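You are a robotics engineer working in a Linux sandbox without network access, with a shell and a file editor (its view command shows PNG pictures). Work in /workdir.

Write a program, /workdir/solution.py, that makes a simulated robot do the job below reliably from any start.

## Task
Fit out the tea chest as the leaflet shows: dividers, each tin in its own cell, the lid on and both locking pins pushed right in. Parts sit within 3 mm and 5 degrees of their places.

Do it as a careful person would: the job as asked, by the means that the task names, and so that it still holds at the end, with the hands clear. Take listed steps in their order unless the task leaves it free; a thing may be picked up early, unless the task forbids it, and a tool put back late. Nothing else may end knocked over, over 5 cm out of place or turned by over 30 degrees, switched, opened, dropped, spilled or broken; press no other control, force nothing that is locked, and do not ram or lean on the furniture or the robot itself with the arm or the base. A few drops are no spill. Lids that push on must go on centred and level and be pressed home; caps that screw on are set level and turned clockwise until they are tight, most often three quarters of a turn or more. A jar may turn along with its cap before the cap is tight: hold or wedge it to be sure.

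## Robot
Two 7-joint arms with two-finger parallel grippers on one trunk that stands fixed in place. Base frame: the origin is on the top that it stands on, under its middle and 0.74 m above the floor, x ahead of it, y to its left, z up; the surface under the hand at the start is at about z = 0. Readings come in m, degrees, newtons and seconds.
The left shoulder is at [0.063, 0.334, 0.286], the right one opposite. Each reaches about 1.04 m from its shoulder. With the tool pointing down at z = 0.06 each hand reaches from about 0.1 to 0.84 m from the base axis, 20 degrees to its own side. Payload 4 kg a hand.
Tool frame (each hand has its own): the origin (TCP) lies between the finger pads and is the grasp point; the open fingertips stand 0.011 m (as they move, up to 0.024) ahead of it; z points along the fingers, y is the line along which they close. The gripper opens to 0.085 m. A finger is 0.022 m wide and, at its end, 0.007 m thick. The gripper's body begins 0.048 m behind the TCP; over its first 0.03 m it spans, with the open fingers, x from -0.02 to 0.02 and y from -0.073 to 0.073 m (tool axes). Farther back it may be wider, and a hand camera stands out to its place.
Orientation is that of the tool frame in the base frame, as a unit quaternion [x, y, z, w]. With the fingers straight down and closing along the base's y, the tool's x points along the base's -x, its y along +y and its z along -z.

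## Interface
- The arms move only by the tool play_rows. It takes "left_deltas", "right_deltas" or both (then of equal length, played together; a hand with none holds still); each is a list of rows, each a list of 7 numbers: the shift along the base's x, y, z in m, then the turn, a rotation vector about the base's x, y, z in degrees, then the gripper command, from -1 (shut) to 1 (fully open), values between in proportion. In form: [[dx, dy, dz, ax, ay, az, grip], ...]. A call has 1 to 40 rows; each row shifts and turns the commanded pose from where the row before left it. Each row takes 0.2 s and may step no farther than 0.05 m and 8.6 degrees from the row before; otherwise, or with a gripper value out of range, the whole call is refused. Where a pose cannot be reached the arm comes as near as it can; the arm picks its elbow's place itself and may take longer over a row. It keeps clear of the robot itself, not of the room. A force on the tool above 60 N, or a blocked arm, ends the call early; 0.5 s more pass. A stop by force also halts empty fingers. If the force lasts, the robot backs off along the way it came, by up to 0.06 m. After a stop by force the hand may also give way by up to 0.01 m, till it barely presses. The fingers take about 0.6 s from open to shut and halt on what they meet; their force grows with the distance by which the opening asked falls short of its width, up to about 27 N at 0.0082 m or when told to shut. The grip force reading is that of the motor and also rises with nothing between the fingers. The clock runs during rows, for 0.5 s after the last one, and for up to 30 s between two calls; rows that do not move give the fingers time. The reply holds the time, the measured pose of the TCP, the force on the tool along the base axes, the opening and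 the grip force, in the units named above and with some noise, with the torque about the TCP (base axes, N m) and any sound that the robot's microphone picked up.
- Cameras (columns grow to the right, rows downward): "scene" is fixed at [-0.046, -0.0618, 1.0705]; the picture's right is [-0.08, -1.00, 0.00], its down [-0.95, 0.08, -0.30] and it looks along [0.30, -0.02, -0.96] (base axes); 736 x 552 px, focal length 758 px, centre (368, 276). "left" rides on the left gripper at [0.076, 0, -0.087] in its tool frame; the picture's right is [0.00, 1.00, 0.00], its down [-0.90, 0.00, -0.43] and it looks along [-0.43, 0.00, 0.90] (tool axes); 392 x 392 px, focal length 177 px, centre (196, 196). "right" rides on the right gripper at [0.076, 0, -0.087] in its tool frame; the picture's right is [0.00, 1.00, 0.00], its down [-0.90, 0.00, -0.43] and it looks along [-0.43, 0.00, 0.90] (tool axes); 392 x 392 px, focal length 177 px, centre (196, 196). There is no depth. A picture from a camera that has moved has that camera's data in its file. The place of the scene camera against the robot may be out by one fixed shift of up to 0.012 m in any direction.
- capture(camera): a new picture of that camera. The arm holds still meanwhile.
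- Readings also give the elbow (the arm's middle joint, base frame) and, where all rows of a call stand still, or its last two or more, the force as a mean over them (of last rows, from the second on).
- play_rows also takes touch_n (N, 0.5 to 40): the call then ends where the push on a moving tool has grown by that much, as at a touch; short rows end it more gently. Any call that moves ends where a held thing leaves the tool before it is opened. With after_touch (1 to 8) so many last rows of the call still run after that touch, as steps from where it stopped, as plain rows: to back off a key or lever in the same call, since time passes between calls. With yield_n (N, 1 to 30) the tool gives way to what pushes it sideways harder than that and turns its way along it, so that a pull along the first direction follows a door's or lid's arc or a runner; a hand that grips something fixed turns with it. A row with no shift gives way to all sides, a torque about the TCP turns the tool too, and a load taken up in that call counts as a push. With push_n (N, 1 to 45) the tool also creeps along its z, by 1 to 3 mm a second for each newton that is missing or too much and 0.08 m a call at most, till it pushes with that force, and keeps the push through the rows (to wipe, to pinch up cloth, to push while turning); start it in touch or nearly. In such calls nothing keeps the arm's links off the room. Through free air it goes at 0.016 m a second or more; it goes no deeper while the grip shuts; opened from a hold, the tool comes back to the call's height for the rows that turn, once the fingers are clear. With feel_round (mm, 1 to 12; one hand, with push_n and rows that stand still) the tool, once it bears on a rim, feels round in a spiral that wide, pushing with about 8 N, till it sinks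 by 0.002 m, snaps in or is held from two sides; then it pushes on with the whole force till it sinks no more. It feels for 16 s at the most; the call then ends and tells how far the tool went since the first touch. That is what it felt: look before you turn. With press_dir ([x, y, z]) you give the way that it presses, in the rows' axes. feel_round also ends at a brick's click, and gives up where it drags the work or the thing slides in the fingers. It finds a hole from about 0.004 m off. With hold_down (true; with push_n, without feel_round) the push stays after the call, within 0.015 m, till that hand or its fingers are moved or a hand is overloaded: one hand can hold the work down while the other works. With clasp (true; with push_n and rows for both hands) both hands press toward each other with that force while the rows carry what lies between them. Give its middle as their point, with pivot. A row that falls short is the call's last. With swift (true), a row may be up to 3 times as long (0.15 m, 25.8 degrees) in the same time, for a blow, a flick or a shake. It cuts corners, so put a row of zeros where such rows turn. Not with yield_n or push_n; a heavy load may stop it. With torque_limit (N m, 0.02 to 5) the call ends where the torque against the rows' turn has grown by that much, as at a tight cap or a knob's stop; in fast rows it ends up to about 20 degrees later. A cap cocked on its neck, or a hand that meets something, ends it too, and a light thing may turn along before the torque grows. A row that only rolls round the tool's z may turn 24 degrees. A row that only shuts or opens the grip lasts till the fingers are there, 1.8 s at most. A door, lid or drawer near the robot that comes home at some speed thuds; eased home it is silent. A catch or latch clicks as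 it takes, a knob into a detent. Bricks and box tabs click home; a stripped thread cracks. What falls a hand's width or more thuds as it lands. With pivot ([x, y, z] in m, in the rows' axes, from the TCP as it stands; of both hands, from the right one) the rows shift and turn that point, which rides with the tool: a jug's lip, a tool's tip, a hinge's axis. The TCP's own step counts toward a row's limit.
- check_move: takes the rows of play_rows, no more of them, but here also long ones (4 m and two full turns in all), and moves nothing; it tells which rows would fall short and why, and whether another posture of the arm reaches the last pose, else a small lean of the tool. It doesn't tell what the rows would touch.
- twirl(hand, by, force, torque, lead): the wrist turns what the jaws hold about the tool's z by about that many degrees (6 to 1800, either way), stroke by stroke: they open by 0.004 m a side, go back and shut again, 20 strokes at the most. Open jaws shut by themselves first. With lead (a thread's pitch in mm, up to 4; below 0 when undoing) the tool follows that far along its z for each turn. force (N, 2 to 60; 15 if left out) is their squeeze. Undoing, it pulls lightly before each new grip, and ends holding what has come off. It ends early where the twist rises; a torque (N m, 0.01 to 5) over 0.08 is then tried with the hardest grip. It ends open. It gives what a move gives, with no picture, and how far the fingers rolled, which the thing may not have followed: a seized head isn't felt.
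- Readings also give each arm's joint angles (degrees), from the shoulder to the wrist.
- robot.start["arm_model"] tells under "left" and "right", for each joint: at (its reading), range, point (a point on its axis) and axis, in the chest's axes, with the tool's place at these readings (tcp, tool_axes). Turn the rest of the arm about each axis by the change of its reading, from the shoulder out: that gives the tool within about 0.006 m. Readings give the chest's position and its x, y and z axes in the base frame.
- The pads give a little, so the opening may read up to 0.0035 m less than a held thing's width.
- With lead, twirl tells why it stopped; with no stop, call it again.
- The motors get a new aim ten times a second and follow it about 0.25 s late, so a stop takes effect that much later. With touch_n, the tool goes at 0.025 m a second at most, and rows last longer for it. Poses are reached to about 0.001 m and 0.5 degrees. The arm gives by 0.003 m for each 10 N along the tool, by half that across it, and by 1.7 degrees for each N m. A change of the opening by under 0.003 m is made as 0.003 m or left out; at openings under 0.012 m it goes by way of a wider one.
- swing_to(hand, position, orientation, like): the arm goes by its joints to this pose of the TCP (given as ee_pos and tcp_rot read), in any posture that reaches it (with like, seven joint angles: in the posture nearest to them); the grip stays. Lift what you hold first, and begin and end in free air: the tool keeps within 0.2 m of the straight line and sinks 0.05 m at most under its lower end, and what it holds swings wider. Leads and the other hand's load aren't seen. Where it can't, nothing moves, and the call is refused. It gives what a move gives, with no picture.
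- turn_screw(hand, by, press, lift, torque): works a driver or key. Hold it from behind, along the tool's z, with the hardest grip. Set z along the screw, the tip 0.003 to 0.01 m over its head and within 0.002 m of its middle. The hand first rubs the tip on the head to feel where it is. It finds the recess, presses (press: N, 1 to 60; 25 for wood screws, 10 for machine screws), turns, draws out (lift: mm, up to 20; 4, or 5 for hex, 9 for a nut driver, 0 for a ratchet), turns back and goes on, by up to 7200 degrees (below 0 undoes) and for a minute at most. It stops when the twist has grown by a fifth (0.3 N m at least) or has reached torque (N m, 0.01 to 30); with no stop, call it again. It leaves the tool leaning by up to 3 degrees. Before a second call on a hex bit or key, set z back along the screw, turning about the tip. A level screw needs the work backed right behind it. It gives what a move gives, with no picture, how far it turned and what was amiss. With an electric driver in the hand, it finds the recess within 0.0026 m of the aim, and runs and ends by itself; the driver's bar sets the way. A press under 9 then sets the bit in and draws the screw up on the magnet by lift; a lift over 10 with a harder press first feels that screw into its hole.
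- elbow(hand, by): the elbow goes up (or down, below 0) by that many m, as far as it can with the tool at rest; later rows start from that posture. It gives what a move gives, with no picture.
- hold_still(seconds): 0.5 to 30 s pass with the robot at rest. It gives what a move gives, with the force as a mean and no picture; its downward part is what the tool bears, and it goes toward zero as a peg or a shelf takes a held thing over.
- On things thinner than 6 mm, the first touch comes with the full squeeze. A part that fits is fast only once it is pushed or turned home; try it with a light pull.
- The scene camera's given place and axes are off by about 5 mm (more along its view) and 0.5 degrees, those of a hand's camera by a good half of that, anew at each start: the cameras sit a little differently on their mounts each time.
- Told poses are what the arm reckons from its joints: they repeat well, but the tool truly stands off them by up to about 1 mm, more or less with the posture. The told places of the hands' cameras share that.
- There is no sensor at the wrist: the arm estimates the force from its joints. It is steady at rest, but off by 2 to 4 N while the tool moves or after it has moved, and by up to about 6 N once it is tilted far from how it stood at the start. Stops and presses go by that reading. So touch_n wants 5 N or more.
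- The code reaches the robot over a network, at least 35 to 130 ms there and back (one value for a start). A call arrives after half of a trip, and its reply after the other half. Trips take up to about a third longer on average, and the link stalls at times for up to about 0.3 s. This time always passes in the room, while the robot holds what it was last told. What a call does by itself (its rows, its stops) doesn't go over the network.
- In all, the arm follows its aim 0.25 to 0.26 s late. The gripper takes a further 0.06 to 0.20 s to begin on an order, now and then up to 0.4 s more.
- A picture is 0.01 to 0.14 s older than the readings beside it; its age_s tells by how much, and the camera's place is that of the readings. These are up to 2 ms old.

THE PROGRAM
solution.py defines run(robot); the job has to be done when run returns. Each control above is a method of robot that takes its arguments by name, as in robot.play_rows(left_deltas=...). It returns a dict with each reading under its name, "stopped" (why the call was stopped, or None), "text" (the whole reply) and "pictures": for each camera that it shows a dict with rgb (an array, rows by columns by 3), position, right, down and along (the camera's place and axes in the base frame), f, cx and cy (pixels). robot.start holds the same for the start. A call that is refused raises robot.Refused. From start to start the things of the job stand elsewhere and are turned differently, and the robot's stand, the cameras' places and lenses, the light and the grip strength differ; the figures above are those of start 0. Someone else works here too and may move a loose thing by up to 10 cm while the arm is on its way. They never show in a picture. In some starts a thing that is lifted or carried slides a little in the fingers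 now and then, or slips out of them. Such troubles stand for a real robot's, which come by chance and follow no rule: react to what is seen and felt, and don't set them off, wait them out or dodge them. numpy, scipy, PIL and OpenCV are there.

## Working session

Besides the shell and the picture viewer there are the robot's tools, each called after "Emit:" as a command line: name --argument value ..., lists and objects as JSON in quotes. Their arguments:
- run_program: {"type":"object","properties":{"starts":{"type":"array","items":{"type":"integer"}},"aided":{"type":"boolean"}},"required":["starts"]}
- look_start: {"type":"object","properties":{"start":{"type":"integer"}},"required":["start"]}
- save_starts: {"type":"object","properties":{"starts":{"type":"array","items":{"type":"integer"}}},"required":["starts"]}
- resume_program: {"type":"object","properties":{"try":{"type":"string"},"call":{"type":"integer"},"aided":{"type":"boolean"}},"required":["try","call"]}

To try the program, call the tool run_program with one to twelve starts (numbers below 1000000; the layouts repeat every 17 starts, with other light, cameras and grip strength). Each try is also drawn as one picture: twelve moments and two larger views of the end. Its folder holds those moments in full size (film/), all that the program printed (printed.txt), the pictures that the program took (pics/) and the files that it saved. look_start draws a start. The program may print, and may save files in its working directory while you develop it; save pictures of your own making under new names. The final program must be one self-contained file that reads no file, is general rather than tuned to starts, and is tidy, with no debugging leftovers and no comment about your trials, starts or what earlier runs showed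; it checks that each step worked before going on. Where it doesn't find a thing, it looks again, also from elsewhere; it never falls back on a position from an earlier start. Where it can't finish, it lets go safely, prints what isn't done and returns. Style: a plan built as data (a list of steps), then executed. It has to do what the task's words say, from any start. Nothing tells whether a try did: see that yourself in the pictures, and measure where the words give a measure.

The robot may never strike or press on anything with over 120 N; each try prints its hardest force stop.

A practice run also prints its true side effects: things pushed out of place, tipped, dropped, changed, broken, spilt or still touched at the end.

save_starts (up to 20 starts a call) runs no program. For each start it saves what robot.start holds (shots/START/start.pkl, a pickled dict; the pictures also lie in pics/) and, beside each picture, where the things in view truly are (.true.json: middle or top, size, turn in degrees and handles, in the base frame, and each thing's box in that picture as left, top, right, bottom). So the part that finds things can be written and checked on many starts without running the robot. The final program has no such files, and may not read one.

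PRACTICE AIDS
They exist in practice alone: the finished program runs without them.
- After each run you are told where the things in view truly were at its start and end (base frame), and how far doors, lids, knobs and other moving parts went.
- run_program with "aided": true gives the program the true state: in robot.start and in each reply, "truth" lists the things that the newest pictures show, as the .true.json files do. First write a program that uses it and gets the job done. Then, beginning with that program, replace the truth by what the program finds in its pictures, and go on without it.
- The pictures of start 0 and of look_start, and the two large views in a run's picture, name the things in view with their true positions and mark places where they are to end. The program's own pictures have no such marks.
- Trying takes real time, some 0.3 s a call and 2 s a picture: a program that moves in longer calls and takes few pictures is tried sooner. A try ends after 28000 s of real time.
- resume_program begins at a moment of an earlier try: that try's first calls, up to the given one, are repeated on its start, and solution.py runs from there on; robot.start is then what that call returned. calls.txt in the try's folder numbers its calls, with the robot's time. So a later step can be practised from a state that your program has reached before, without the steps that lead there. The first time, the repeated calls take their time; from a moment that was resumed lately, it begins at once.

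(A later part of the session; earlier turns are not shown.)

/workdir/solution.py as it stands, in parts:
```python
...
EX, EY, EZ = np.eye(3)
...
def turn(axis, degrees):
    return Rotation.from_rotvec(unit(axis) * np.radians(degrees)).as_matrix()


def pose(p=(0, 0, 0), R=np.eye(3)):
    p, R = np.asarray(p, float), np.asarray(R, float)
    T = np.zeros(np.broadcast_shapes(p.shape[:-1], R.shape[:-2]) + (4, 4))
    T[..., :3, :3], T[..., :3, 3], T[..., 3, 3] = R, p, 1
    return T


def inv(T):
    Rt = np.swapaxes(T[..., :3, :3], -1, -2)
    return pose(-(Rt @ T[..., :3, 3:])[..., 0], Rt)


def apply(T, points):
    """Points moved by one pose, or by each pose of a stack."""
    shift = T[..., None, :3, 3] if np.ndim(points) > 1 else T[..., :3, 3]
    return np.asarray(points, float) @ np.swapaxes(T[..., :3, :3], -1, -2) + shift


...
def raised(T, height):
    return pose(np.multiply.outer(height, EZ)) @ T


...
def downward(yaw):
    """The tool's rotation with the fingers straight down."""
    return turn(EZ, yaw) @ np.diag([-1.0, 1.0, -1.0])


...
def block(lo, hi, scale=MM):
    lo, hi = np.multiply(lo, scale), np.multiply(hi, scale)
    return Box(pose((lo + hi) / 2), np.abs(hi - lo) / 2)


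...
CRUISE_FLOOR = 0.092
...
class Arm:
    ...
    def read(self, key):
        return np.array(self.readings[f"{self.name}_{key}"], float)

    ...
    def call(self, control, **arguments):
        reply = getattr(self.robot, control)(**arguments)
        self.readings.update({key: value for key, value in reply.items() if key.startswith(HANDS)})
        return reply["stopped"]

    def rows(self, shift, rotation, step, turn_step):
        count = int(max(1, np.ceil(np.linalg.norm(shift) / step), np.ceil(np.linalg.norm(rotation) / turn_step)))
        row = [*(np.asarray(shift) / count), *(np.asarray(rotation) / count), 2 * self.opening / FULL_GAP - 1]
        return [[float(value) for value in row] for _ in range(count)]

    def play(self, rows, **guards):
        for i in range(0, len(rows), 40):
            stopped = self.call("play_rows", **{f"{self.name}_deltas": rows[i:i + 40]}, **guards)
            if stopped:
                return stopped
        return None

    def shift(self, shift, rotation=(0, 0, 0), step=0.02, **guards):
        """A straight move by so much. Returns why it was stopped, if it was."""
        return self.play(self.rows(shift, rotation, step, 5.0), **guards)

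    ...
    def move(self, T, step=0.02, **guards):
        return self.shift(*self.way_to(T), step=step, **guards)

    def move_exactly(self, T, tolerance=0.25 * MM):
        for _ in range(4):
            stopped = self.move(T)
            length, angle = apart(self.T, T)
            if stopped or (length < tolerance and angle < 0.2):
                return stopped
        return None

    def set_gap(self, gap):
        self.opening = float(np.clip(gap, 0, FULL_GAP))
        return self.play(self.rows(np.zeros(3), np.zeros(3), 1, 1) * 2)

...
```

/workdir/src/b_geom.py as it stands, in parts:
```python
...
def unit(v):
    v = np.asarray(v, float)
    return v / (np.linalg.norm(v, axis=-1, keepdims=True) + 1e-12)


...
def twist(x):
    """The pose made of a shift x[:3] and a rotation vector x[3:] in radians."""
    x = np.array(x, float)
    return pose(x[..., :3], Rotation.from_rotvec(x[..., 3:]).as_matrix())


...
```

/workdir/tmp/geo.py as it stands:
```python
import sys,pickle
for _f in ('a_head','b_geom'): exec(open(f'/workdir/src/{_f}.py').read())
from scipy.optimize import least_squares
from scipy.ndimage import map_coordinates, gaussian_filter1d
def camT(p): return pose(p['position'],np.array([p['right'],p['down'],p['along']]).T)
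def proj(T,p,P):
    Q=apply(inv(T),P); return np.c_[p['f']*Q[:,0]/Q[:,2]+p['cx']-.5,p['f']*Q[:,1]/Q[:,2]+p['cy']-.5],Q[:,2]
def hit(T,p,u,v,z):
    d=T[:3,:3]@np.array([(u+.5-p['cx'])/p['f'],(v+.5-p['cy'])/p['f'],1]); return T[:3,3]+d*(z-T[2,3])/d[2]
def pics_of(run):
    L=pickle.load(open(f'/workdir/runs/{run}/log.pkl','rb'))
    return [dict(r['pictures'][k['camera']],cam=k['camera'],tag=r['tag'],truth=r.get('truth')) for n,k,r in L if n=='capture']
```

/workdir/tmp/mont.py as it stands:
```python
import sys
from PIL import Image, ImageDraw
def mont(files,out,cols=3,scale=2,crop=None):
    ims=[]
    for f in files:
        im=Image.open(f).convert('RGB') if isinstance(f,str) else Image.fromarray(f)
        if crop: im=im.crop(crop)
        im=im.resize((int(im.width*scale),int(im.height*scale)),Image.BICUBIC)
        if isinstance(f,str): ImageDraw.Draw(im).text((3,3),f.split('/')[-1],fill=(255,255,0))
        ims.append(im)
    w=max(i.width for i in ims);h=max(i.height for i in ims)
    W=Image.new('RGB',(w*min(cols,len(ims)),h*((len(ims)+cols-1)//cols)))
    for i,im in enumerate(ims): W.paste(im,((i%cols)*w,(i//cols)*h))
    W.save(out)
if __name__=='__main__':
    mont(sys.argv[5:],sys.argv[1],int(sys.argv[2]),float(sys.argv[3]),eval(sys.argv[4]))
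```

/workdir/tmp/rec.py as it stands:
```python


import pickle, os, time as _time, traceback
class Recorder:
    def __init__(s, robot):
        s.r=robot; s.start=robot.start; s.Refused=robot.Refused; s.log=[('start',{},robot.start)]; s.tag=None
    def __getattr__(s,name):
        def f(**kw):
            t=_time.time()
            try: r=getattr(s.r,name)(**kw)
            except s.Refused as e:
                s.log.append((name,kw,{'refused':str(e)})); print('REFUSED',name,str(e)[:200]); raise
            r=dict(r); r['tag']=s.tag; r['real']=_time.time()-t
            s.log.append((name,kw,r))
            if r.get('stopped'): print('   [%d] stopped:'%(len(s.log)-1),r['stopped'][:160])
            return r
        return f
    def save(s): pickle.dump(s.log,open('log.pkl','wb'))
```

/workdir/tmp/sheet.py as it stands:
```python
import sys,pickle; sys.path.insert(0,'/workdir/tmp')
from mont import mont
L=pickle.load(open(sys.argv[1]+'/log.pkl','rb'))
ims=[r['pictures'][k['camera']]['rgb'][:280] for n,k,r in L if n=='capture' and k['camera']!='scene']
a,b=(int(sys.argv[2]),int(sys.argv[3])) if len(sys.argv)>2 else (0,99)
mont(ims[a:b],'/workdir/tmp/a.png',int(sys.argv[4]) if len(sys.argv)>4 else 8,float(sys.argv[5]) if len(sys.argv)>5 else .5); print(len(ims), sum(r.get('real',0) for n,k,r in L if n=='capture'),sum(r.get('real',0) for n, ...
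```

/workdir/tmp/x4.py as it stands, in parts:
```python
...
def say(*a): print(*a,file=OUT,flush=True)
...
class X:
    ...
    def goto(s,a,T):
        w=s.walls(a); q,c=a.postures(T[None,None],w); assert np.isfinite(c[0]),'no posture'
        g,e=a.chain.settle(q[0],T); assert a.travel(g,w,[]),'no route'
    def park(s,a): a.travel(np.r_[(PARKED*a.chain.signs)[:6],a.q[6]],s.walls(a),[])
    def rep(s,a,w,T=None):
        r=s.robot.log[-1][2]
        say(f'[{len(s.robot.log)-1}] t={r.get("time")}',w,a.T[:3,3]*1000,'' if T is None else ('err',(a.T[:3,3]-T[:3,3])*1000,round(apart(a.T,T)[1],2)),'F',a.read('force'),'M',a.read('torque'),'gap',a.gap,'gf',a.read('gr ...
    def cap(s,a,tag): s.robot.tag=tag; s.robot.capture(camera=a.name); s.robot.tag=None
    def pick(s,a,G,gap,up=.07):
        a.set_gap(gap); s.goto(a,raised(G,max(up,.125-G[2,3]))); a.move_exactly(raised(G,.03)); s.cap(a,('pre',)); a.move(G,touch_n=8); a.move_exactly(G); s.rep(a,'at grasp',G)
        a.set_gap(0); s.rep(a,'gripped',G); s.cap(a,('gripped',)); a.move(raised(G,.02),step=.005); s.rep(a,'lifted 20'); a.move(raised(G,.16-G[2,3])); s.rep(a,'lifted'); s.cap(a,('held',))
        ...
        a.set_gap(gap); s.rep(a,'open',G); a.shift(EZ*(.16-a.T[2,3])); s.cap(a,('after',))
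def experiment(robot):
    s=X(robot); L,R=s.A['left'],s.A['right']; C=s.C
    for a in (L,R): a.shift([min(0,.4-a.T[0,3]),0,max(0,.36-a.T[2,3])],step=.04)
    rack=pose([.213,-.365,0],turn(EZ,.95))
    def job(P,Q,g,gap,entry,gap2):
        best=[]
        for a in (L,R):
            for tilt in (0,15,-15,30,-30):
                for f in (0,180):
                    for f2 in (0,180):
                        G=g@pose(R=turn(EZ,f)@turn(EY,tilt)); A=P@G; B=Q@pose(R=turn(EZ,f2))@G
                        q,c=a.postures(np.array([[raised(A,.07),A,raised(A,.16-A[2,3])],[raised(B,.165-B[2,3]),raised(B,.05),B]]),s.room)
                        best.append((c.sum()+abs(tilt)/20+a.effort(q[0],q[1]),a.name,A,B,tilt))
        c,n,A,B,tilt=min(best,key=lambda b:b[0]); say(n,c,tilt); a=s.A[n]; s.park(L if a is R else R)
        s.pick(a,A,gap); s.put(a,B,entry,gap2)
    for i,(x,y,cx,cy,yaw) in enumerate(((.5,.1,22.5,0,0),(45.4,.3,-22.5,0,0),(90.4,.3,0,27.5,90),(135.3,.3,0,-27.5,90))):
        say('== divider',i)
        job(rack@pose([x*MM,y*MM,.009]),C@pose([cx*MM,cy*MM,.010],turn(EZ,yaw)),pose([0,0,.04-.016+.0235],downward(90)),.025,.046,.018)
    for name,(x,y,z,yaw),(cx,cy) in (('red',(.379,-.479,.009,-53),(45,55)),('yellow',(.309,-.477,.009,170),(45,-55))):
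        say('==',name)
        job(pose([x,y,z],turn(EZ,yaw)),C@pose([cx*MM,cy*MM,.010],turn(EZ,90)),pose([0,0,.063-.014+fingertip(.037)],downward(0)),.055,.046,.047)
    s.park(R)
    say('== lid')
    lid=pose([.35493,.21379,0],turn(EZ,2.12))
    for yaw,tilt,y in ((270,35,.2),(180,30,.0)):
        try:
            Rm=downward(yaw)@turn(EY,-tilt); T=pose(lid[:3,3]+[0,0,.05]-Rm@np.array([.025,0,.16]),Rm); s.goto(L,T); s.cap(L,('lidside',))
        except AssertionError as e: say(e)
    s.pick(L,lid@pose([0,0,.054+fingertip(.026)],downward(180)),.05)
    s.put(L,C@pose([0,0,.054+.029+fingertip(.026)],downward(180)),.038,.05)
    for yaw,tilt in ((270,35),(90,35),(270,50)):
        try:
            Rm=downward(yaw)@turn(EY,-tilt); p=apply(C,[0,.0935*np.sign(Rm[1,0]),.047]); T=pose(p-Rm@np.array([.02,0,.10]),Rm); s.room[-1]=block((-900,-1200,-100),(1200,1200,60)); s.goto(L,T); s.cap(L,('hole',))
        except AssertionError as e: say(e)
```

View /workdir/tmp/a.png

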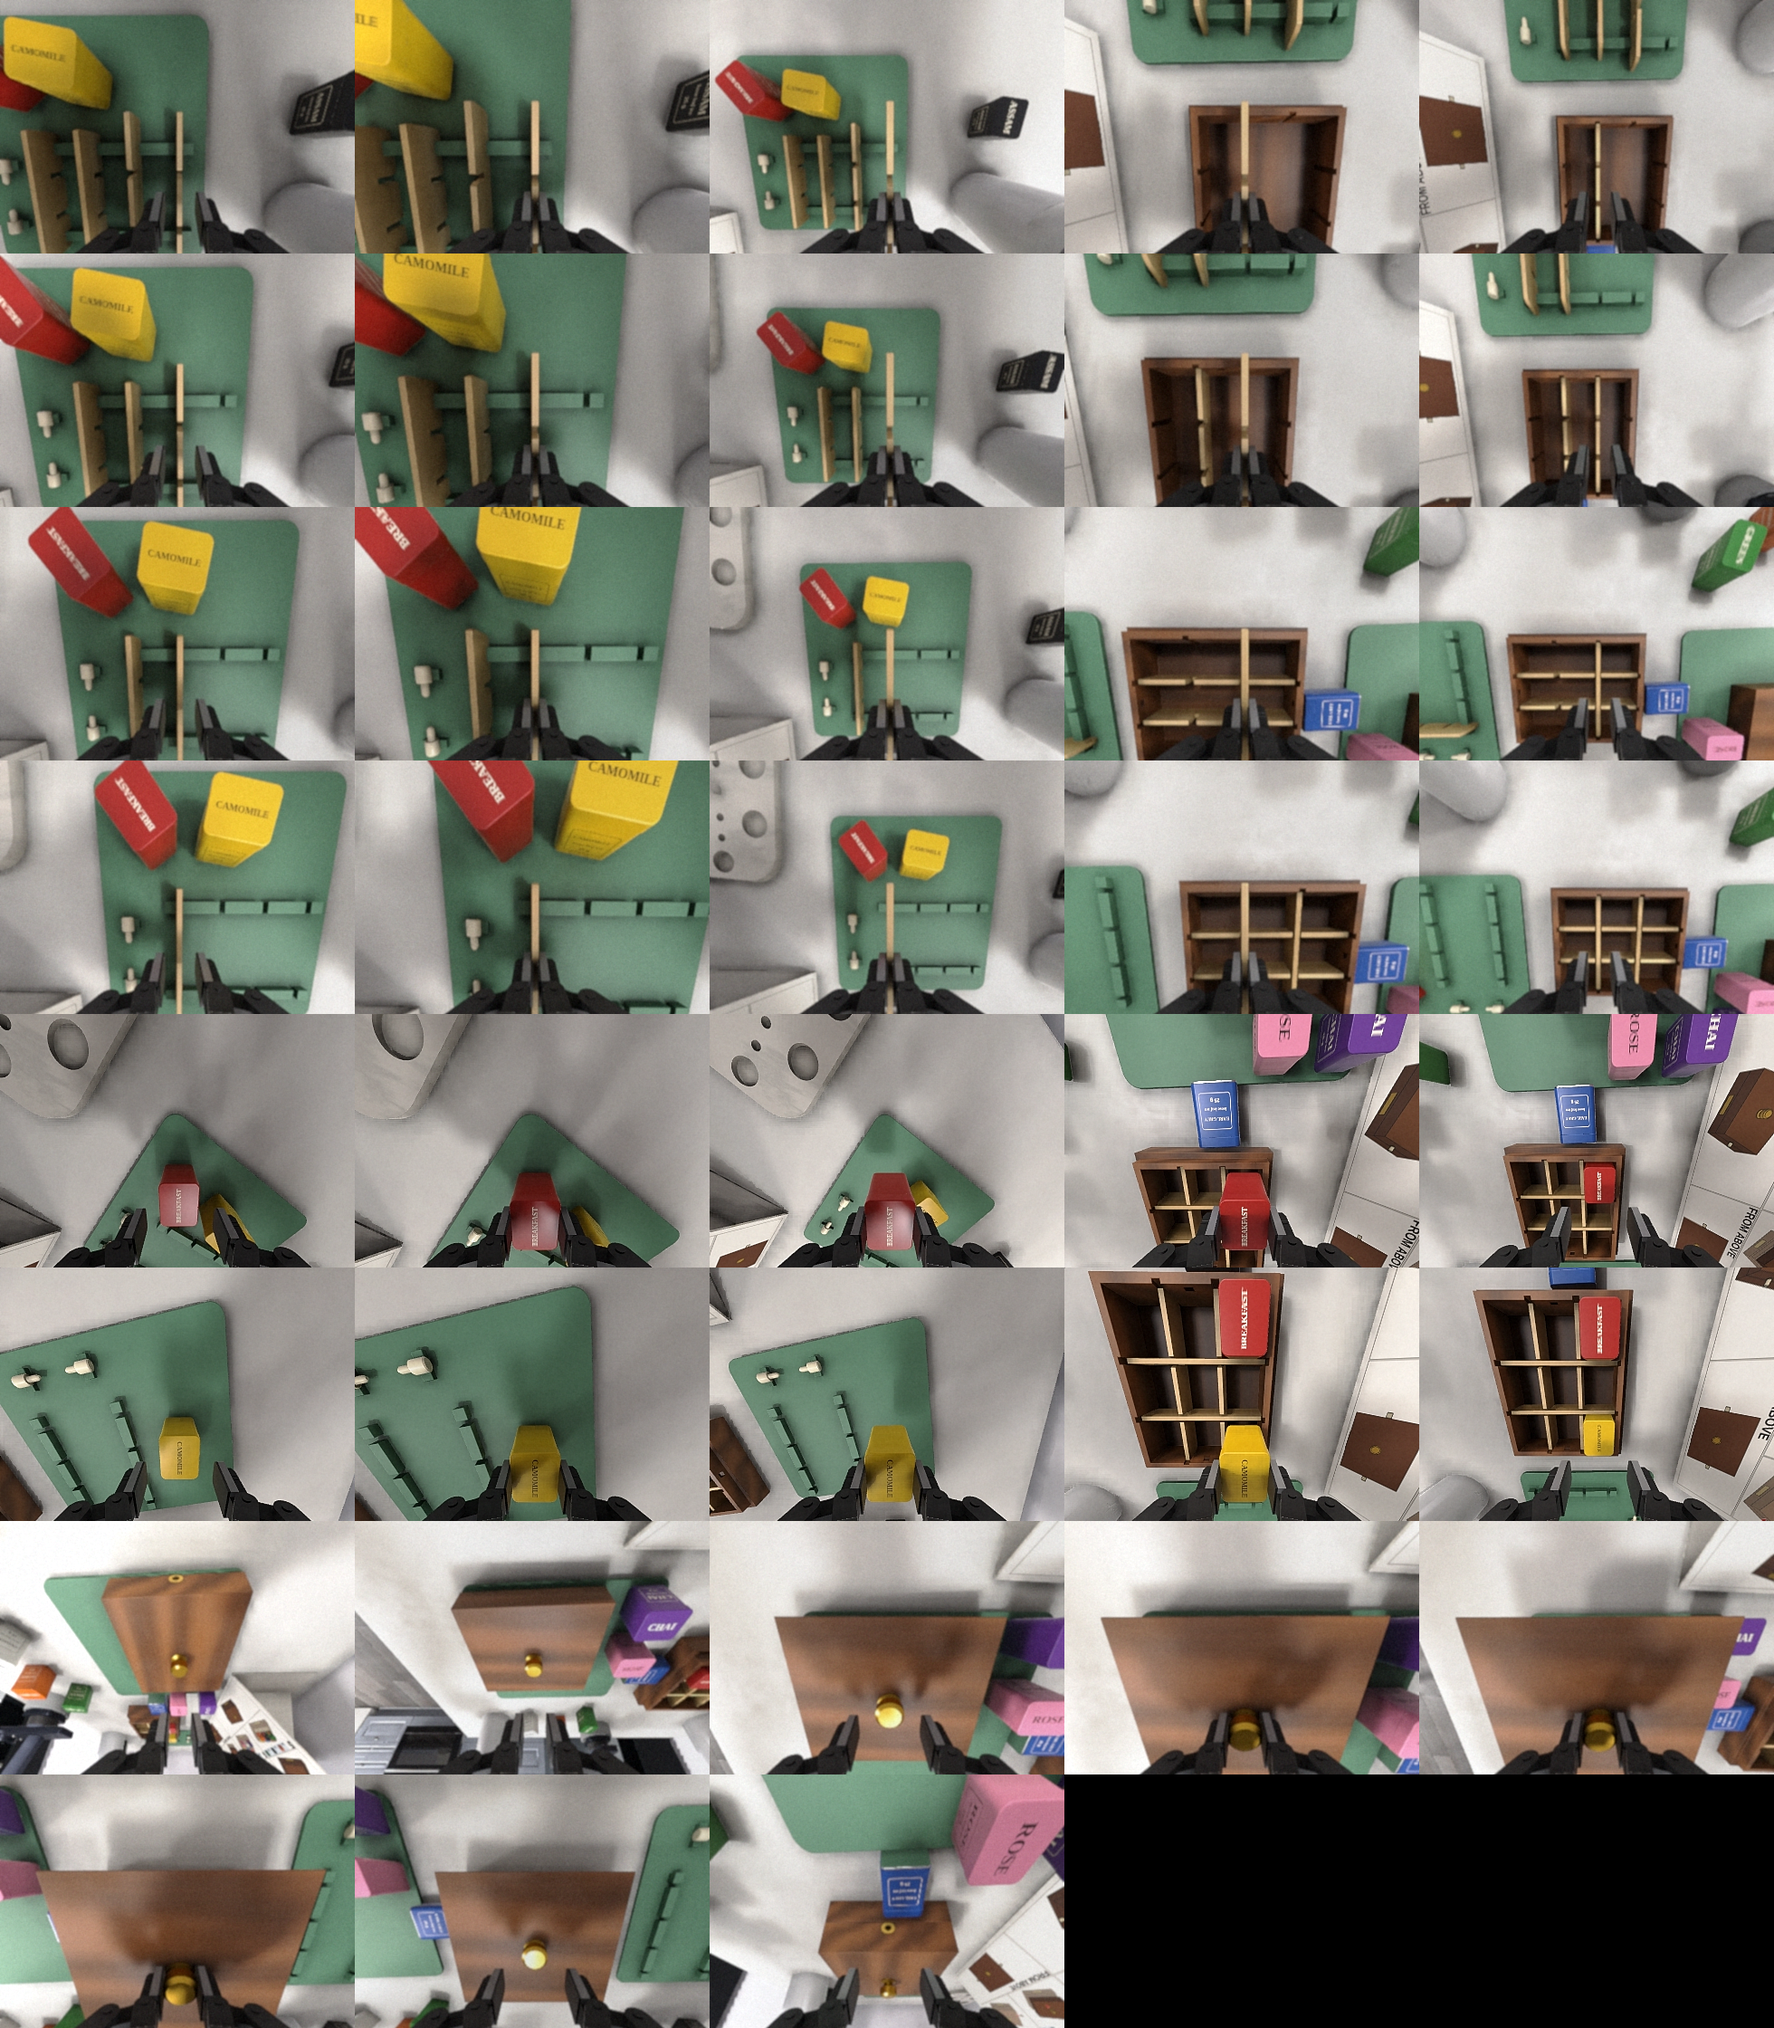

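```bash
cd /workdir; tail -12 runs/007_start0/calls.txt | cut -c1-200
python3 - <<'E'
s=open('tmp/x4.py').read()
a=s.index("def experiment(robot):")
s=s[:a]+'''def experiment(robot):
    import pickle as pk
    if 'arm_model' not in robot.start or 1:
        st=pk.load(open('/workdir/shots/0/start.pkl','rb')); say(list(robot.start)); robot.start=dict(st,**{k:v for k,v in robot.start.items() if k!='arm_model'})
    s=X(robot); L,R=s.A['left'],s.A['right']; C=s.C
    L.opening=.05; L.shift(EZ*.04); L.set_gap(0); L.move(C@pose([0,0,.109+.024+.006],downward(180)))
    for n in (8,15,25):
        L.shift(-EZ*.015,step=.002,touch_n=n); s.rep(L,'press'); L.call('hold_still',seconds=.5); s.rep(L,'rest'); L.shift(EZ*.006)
    L.shift(EZ*.06); s.park(L)
    def side(a,tilts,d):
        for tilt in tilts:
          try:
            Rm=downward(90)@turn(EY,-tilt); p=apply(C,[0,-.0935,.047]); T=pose(p-Rm@np.array([.01,0,d]),Rm); s.room[-1]=block((-900,-1200,-100),(1200,1200,40)); s.goto(a,T); s.cap(a,('hole',))
          except AssertionError as e: say(e)
        s.room[-1]=block((-900,-1200,-100),(1200,1200,CRUISE_FLOOR*1000))
    pin=pose([.4036,-.3300,.019],turn(EZ,91))  # x axis toward the head's end
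    R.set_gap(.085); s.goto(R,pose([.40,-.36,.125],downward(180))); R.move(pose([.38,-.33,.07],downward(180))); s.cap(R,('pin',)); R.move(pose([.45,-.36,.07],downward(180))); s.cap(R,('pin',)); R.shift(EZ*.06)
    for x,y,yaw in ((.4043,-.388,90),):
        P=pose([x,y,.019],turn(EZ,1)); G=P@pose([0,-.0115,0],downward(yaw)@turn(EY,-10))@pose([0,0,-.0235+.005])
        s.pick(R,G,.032)
        H=C@pose([0,-.0935+.012-.0135,.049]); B=H@inv(P)@G
        s.goto(R,pose([0,-.02,.10])@B); R.move_exactly(pose([0,-.02,0])@B); s.cap(R,('front',)); R.move_exactly(pose([0,-.014,0])@B); s.rep(R,'front',B); s.cap(R,('front',))
        R.shift(EY*.014,step=.001,touch_n=6); s.rep(R,'in',B); s.cap(R,('in',))
        R.play(R.rows(np.zeros(3),np.zeros(3),1,1)*3,push_n=12,feel_round=4,press_dir=[0,1,0]); s.rep(R,'felt',B); say(robot.log[-1][2]['text'][:400]); s.cap(R,('in',))
        R.set_gap(.03); R.shift([0,-.03,0]); s.cap(R,('out',)); R.shift(EZ*.08)
        R.set_gap(.085); side(R,(0,20,35),.06)
'''
open('tmp/x5.py','w').write(s)
E
cat src/*.py tmp/rec.py tmp/x5.py > solution.py
```

```text
213 265.2 s play_rows
214 265.9 s play_rows
215 266.0 s capture
216 267.6 s play_rows
217 270.0 s play_rows
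218 271.1 s hold_still
219 272.4 s play_rows
220 273.6 s play_rows
221 273.6 s capture
222 276.6 s swing_to
223 279.5 s swing_to
224 279.6 s capture
```

Emit:
resume_program --try "007_start0" --call 219 --aided true

```text
start 0: the program ran to its end; ended at 346 s after 61 calls; force stops 0; side effects: chest pin1 on the floor; picture: runs/008_start0/film.png
truly, at the start (base frame, m): long divider middle [0.213, -0.365, 0.029], turned -89.0 degrees; short divider middle [0.303, -0.364, 0.029], turned -89.0 degrees; long divider middle [0.258, -0.364, 0.029], turned -89.0 degrees; short divider middle [0.348, -0.363, 0.029], turned -89.0 degrees; red tea tin middle [0.379, -0.479, 0.041], turned -53.0 degrees; blue tea tin middle [0.3, 0.005, 0.019], turned 2.0 degrees; yellow tea tin middle [0.309, -0.477, 0.041], turned 170.0 degrees; green tea tin middle [0.116, 0.064, 0.032], turned -15.0 degrees; black tea tin middle [0.068, -0.452, 0.032], turned 83.0 degrees; orange tea tin middle [0.065, 0.132, 0.032], turned 180.0 degrees; purple tea tin middle [0.421, 0.071, 0.041], turned -88.0 degrees; white tea tin middle [0.085, 0.225, 0.032], turned -60.0 degrees; pink tea tin middle [0.356, 0.069, 0.041], turned -88.0 degrees; chest lid middle [0.356, 0.214, 0.044], turned -88.0 degrees; locking pin middle [0.403, -0.33, 0.019], turned 91.0 degrees; locking pin middle [0.404, -0.388, 0.019], turned -89.0 degrees
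truly, at the end (base frame, m): blue tea tin middle [0.3, 0.009, 0.019], turned 1.0 degrees; green tea tin middle [0.116, 0.064, 0.032], turned -15.0 degrees; black tea tin middle [0.068, -0.452, 0.032], turned 83.0 degrees; orange tea tin middle [0.065, 0.132, 0.032], turned 180.0 degrees; purple tea tin middle [0.421, 0.074, 0.041], turned -89.0 degrees; white tea tin middle [0.085, 0.225, 0.032], turned -60.0 degrees; pink tea tin middle [0.356, 0.072, 0.041], turned -89.0 degrees; chest lid middle [0.283, -0.116, 0.075], turned -90.0 degrees; locking pin middle [0.599, -0.439, 0.006], turned 16.0 degrees; tea chest middle [0.283, -0.116, 0.029], turned -90.0 degrees; cutting board middle [0.308, -0.41, 0.011], turned -89.0 degrees; leaflet middle [0.568, -0.093, 0.133], turned -90.0 degrees; cutting board middle [0.318, 0.177, 0.005], turned -89.0 degrees
   [4] stopped: stopped in row 7 (left hand): the force on the tool changed by as much as was asked; the commanded pose now lies on the row's line, as far along as the tool got
   [7] stopped: stopped in row 8 (left hand): the force on the tool changed by as much as was asked; the commanded pose now lies on the row's line, as far along as the tool got
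   [38] stopped: stopped in row 3 (right hand): the held thing left the tool; the commanded pose is now the measured one
   [53] stopped: stopped in row 3 (right hand): it sank and bears again, or is held from two sides; the commanded pose is now the measured one
ok
```

```bash
cd /workdir; cat runs/008_start0/dev.txt;  python3 tmp/sheet.py runs/008_start0 0 40 4 1.25
```

```text
['stopped', 'text', 'time', 'left_ee_pos', 'left_tcp_rot', 'left_force', 'left_mean force', 'left_torque', 'left_finger_gap', 'left_grip_force', 'left_joint angles', 'left_elbow', 'right_ee_pos', 'right_tcp_rot', 'right_force', 'right_mean force', 'right_torque', 'right_finger_gap', 'right_grip_force', 'right_joint angles', 'right_elbow', "left joints allow a turn about the tool's z of", 'chest position', 'chest axes', 'truth', 'pictures', 'arm_model']
[4] t=277.5 press [ 283.6 -125.6  132.9]  F [-2.   0.4 -0.4] M [-0.21 -0.21 -0.04] gap 0.0 gf 18.0 stopped in row 7 (left hand): the force on the tool changed by as much as was asked; the commanded pose now lies on the row's line, as far along as the tool got []
[5] t=278.5 rest [ 283.7 -125.6  132.9]  F [-2.1  0.3 -0.5] M [-0.2  -0.23 -0.04] gap 0.0 gf 17.1 None []
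[7] t=281.6 press [ 283.4 -125.4  132.9]  F [-1.3  1.4 -0.2] M [-0.3  -0.09  0.1 ] gap 0.0 gf 21.9 stopped in row 8 (left hand): the force on the tool changed by as much as was asked; the commanded pose now lies on the row's line, as far along as the tool got []
[8] t=282.6 rest [ 283.5 -125.5  132.9]  F [-1.2  1.  -0.7] M [-0.29 -0.09  0.1 ] gap 0.0 gf 21.2 None []
[10] t=285.5 press [ 283.1 -125.4  133. ]  F [-3.1  6.8 17. ] M [-0.2   0.14 -0.18] gap 0.0 gf 17.5 None []
[11] t=286.6 rest [ 283.1 -125.4  133. ]  F [-3.1  6.7 16.9] M [-0.19  0.14 -0.18] gap 0.0 gf 16.7 None []
[34] t=316.0 at grasp [ 404.6 -401.6   36.4] ('err', array([ 0.04,  1.11, -0.82]), np.float64(0.3)) F [-0.9  1.3  0.4] M [-0.2  -0.16  0.  ] gap 0.032 gf 0.0 None []
[35] t=317.4 gripped [ 404.1 -401.6   36.4] ('err', array([-0.46,  1.11, -0.82]), np.float64(0.45)) F [-2.2  1.   1.6] M [-0.22  0.03  0.05] gap 0.0241 gf 26.9 None []
[37] t=319.0 lifted 20 [ 405.4 -402.6   57.5]  F [-1.   1.2 -4.4] M [-0.23 -0.5  -0.06] gap 0.0238 gf 26.8 None []
[38] t=320.0 lifted [ 404.7 -403.    91.7]  F [-0.4  1.2 -0.9] M [-0.14 -0.16  0.08] gap 0.0 gf 21.2 stopped in row 3 (right hand): the held thing left the tool; the commanded pose is now the measured one []
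[49] t=329.6 front [ 283.2 -247.9   66.9] ('err', array([ -0.34, -13.12,  -0.32]), np.float64(0.46)) F [ 0.8  1.  -0.3] M [-0.26  0.02  0.2 ] gap 0.0 gf 21.3 None []
[51] t=333.1 in [ 283.3 -234.    66.5] ('err', array([-0.24,  0.78, -0.72]), np.float64(0.55)) F [ 0.6  0.9 -0.8] M [-0.23 -0.04  0.13] gap 0.0 gf 21.8 None []
[53] t=338.1 felt [ 281.1 -222.    67.8] ('err', array([-2.44, 12.78,  0.58]), np.float64(5.65)) F [-0.6 -0.2  0. ] M [-0.17 -0.09 -0.03] gap 0.0 gf 17.4 stopped in row 3 (right hand): it sank and bears again, or is held from two sides; the commanded pose is now the measured one []
time: 338.1
left_ee_pos: [0.4706, 0.3281, 0.8912]
left_tcp_rot: [0.649, 0.406, 0.544, 0.344]
left_force: [-2.4, 3.3, 0.2]
left_mean force: [-2.18, 3.42, 0.0]
left_torque: [-0.17, -0.1, -0.4]
left_finger_gap: 0.0
left_grip_force: 22.1
left_joint angles: [0.5, -12.2, 0.4, 50.3, 0.0, 61.7, -64.3]
left_elbow: [-0.0276, 0.336, 0.6969]
right_ee_pos: [0.2811, -0.222, 0.0678]
right_tcp_rot: [-0.704, 0.709
no posture
no posture
11 4.44918155670166 88.93533205986023
```

View /workdir/tmp/a.png

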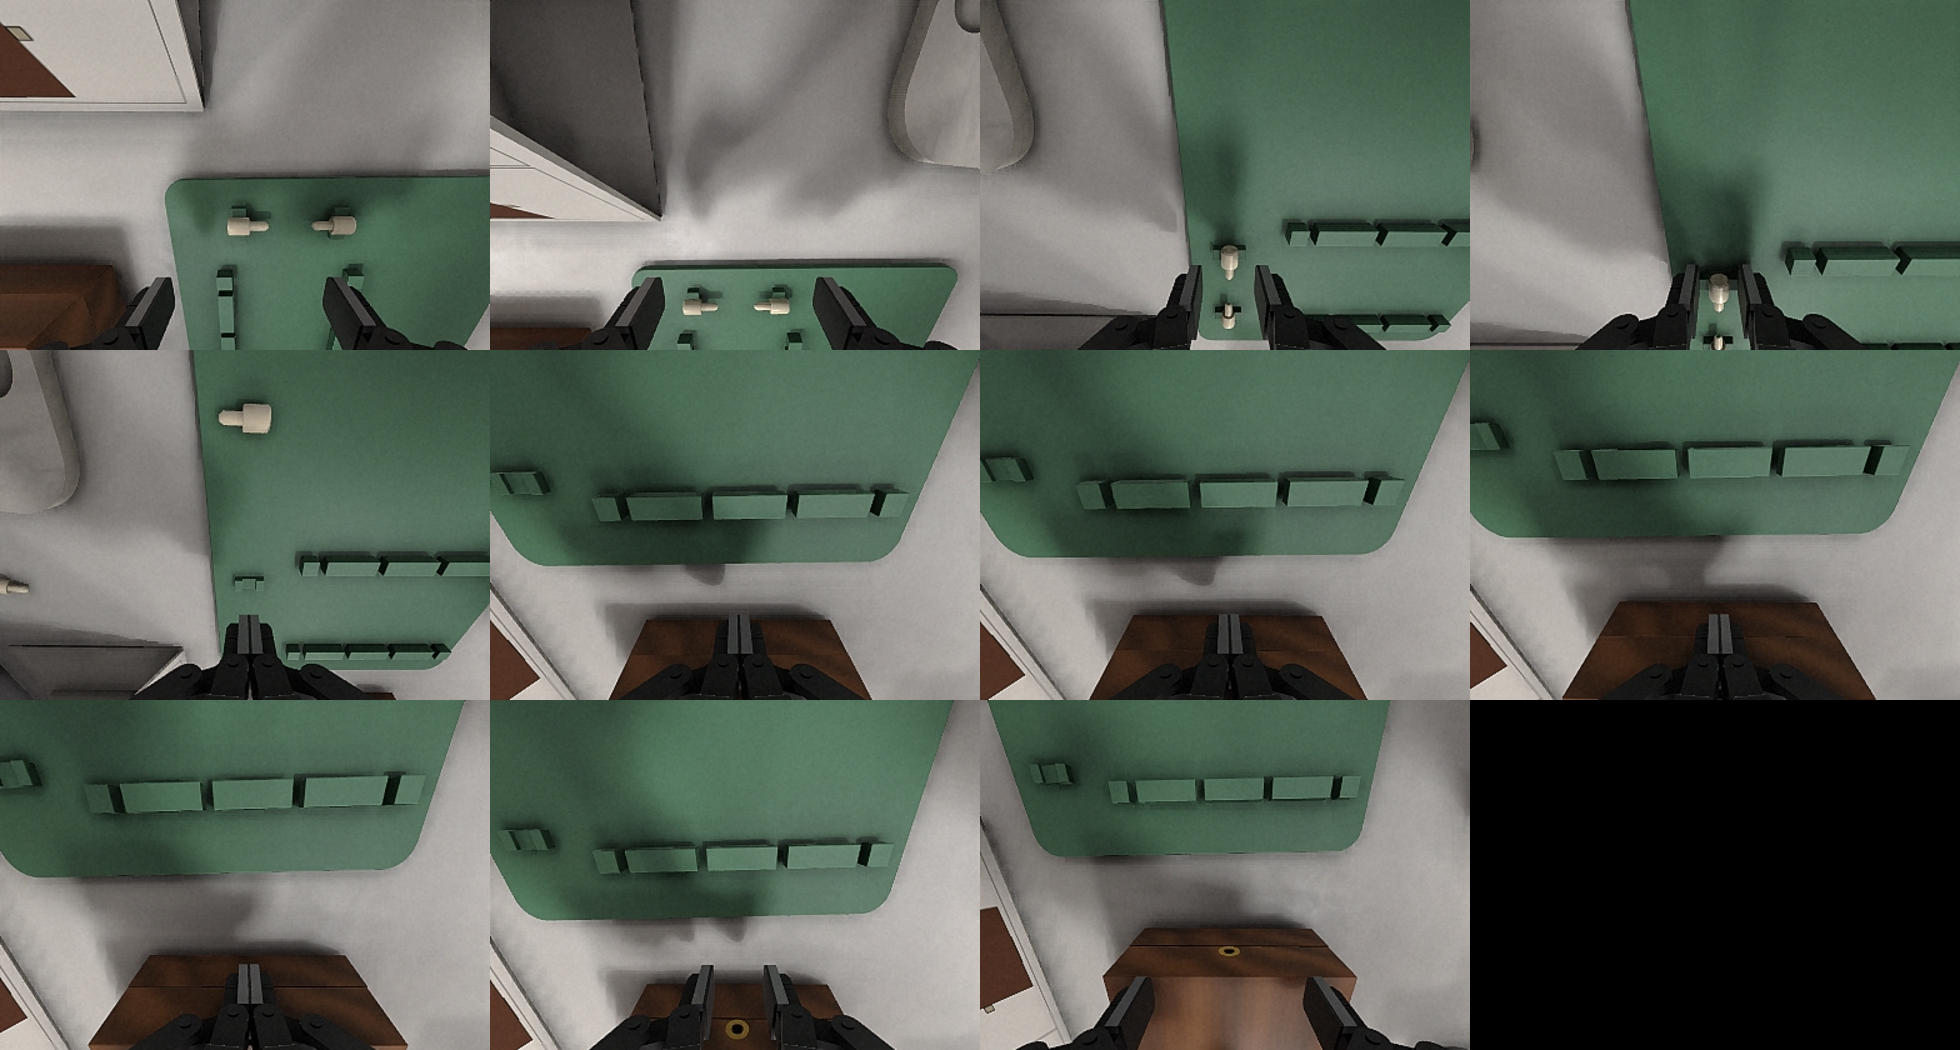

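```bash
cd /workdir; cat > tmp/fit3.py <<'E'
from fit0 import *
from mont import mont
m={'left':np.r_[-.00261,.00124,-.00025,np.radians([.12,.06,.24])],'right':np.r_[-.00252,.0009,-.00072,np.radians([.01,.23,.03])]}
P=pics_of('008_start0')
g=lambda im:(255*(im/255.)**.5).astype(np.uint8)
mont([g(P[0]['rgb'][150:200,170:300]),g(P[1]['rgb'][215:265,140:270]),g(P[2]['rgb'][185:235,135:265]),g(P[3]['rgb'][205:255,135:265]),g(P[5]['rgb'][80:130,0:130]),g(P[9]['rgb'][85:135,0:130]),g(P[9]['rgb'][240:290,130:260]),g(P[10]['rgb'][175:225,130:260])],'tmp/a.png',2,7)
Ts=[camT(p)@twist(m['right']) for p in P]
def tri(obs):
    A=np.zeros((3,3));b=np.zeros(3)
    for i,u,v in obs:
        T=Ts[i];p=P[i]; d=unit(T[:3,:3]@np.array([(u-p['cx'])/p['f'],(v-p['cy'])/p['f'],1])); M=np.eye(3)-np.outer(d,d); A+=M;b+=M@T[:3,3]
    return np.linalg.solve(A,b)*1000
E
python3 tmp/fit3.py
```

```text
(no output)
```

View /workdir/tmp/a.png

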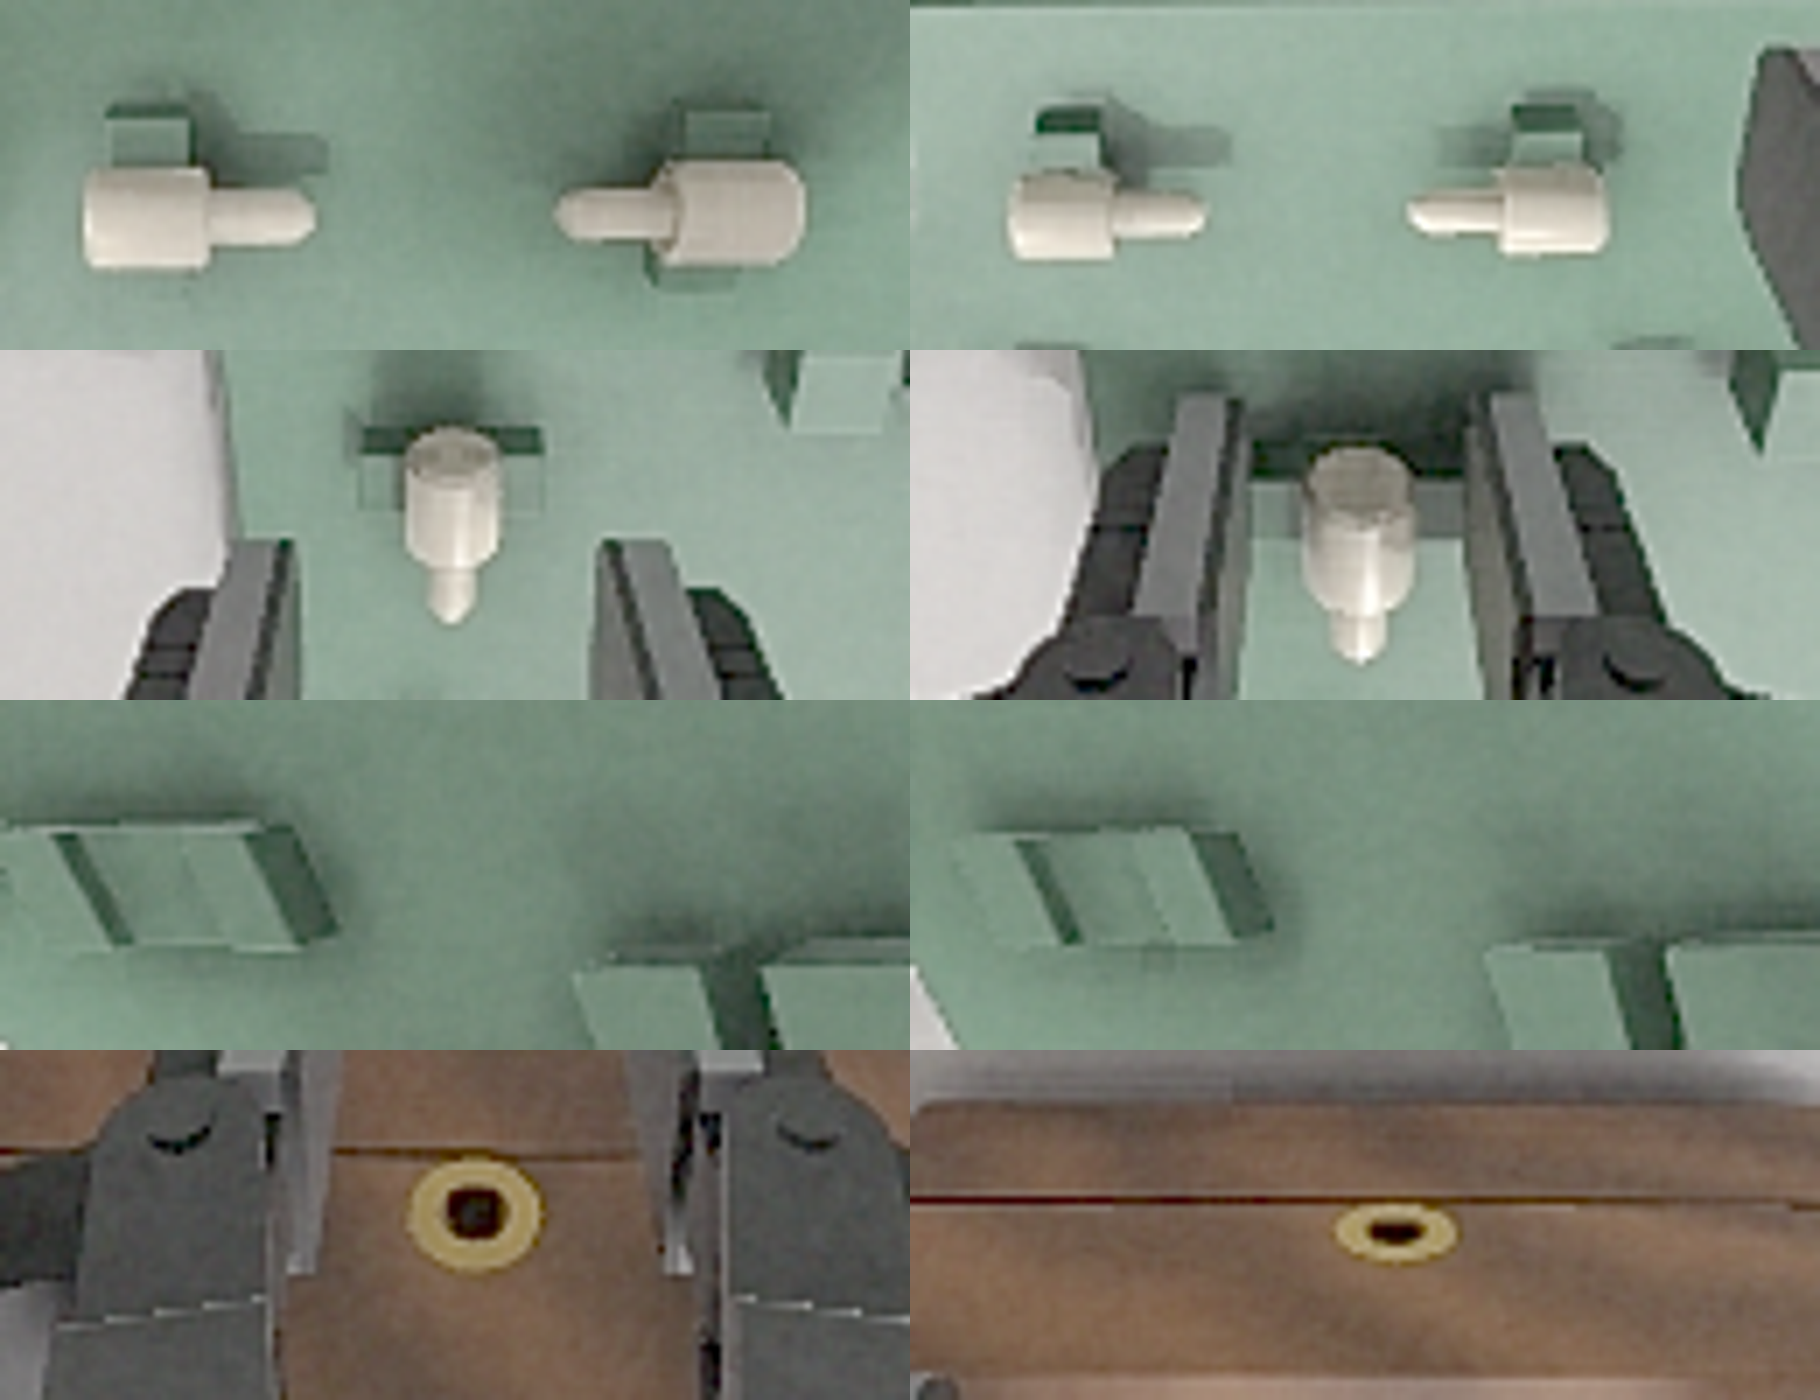

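```bash
cd /workdir; cat >> tmp/fit3.py <<'E'
def ray(i,u,v): T=Ts[i];p=P[i]; return T[:3,3],T[:3,:3]@np.array([(u-p['cx'])/p['f'],(v-p['cy'])/p['f'],1])
def on(i,u,v,ax,val): o,d=ray(i,u,v); return (o+d*(val/1000-o[ax])/d[ax])*1000
f=on(1,140+(1075-910)/7,215+108/7,2,9); print('foot',f,'top',on(1,140+(1068-910)/7,215+133/7,0,f[0]))
f=on(2,135+380/7,185+(428-350)/7,2,9); print('foot',f,'top',on(2,135+380/7,185+(457-350)/7,1,f[1]))
f=on(5,340/7,80+(935-700)/7,2,9); print('foot',f,'top',on(5,298/7,80+(948-700)/7,0,f[0]))
for u,v in ((108,118),(188,118),(686,112),(770,112)): print(on(0,170+u/7,150+v/7,2,15.5))
for u,v in ((85,218),(208,218),(317,218),(556,213),(668,213),(795,213)): print('pin',on(0,170+u/7,150+v/7,2,19))
print('hole',tri([(9,130+474/7,240+(1213-1050)/7),(10,130+(1396-910)/7,175+(1233-1050)/7)]))
h=tri([(9,130+474/7,240+(1213-1050)/7),(10,130+(1396-910)/7,175+(1233-1050)/7)])
for u,v in ((474,1158),(474,1273),(408,1213),(542,1213),(446,1213),(503,1213),(474,1186),(474,1240),(380,1148),(380,1157)): print(on(9,130+u/7,240+(v-1050)/7,1,h[1]))
for u,v in ((1200,1103),(1200,1197),(1200,1205),(1200,1378)): print(on(10,130+(u-910)/7,175+(v-1050)/7,1,h[1]))
E
python3 tmp/fit3.py
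```

```text
foot [ 414.5  -325.39    9.  ] top [ 414.5  -325.34   14.88]
foot [ 412.53 -398.52    9.  ] top [ 412.37 -398.52   15.34]
foot [ 388.17 -319.48    9.  ] top [ 388.17 -319.46   14.93]
[ 413.85 -319.55   15.5 ]
[ 413.9  -329.08   15.5 ]
[ 414.96 -388.38   15.5 ]
[ 415.02 -398.41   15.5 ]
pin [ 402.47 -316.74   19.  ]
pin [ 402.55 -331.56   19.  ]
pin [ 402.61 -344.7    19.  ]
pin [ 403.4  -373.48   19.  ]
pin [ 403.47 -387.     19.  ]
pin [ 403.55 -402.36   19.  ]
hole [ 281.32 -209.09   47.78]
[ 281.44 -209.09   39.27]
[ 281.57 -209.09   56.19]
[ 289.57 -209.09   47.74]
[ 273.2  -209.09   47.81]
[ 284.93 -209.09   47.76]
[ 277.96 -209.09   47.79]
[ 281.47 -209.09   43.7 ]
[ 281.54 -209.09   51.66]
[ 293.58 -209.09   37.57]
[ 293.5  -209.09   39.05]
[ 313.25 -209.09   -0.64]
[ 308.72 -209.09   36.48]
[ 308.4  -209.09   39.1 ]
[ 303.13 -209.09   82.34]
```

```bash
cd /workdir
python3 - <<'E'
s=open('tmp/x4.py').read()
a=s.index("def experiment(robot):")
s=s[:a]+'''def experiment(robot):
    s=X(robot); L,R=s.A['left'],s.A['right']; C=pose((.2832,-.1255,0))
    L.opening=.05; L.shift(EZ*.08); s.park(L)
    P=pose([.40345,-.3870,.019],turn(EZ,.5)); G=P@pose([0,-.0135,-.004+.0238],downward(90))   # P: shoulder of the pin
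    R.set_gap(.018); s.goto(R,raised(G,.09)); R.move_exactly(raised(G,.012)); s.cap(R,('pre',))
    R.shift(-EZ*.016,step=.002,touch_n=6); s.rep(R,'touch',G); R.shift(EZ*.0012); s.rep(R,'up',G)
    R.set_gap(0); s.rep(R,'grip',G); G=R.T; s.cap(R,('grip',)); assert R.gap<.014
    R.shift(EZ*.01,step=.003); s.rep(R,'lift'); R.shift(EZ*.09); s.cap(R,('held',))
    H=C@pose([0,-.0935,.0478]); B=H@inv(P)@G
    s.goto(R,pose([0,-.02,.07])@B); R.move_exactly(pose([0,-.03,0])@B); s.cap(R,('front',)); R.move_exactly(pose([0,-.016,0])@B); s.rep(R,'front',B); s.cap(R,('front',))
    for i in range(9):
        R.shift(EY*.002,step=.001); s.rep(R,'in',B); s.cap(R,('in',))
    R.set_gap(.03); R.shift([0,-.03,0]); s.cap(R,('out',)); R.shift(EZ*.04); R.set_gap(.085); s.cap(R,('out',));  R.shift([0,.07,.04]); s.cap(R,('out',))
'''
open('tmp/x5.py','w').write(s)
E
cat src/*.py tmp/rec.py tmp/x5.py > solution.py
```

```text
(no output)
```

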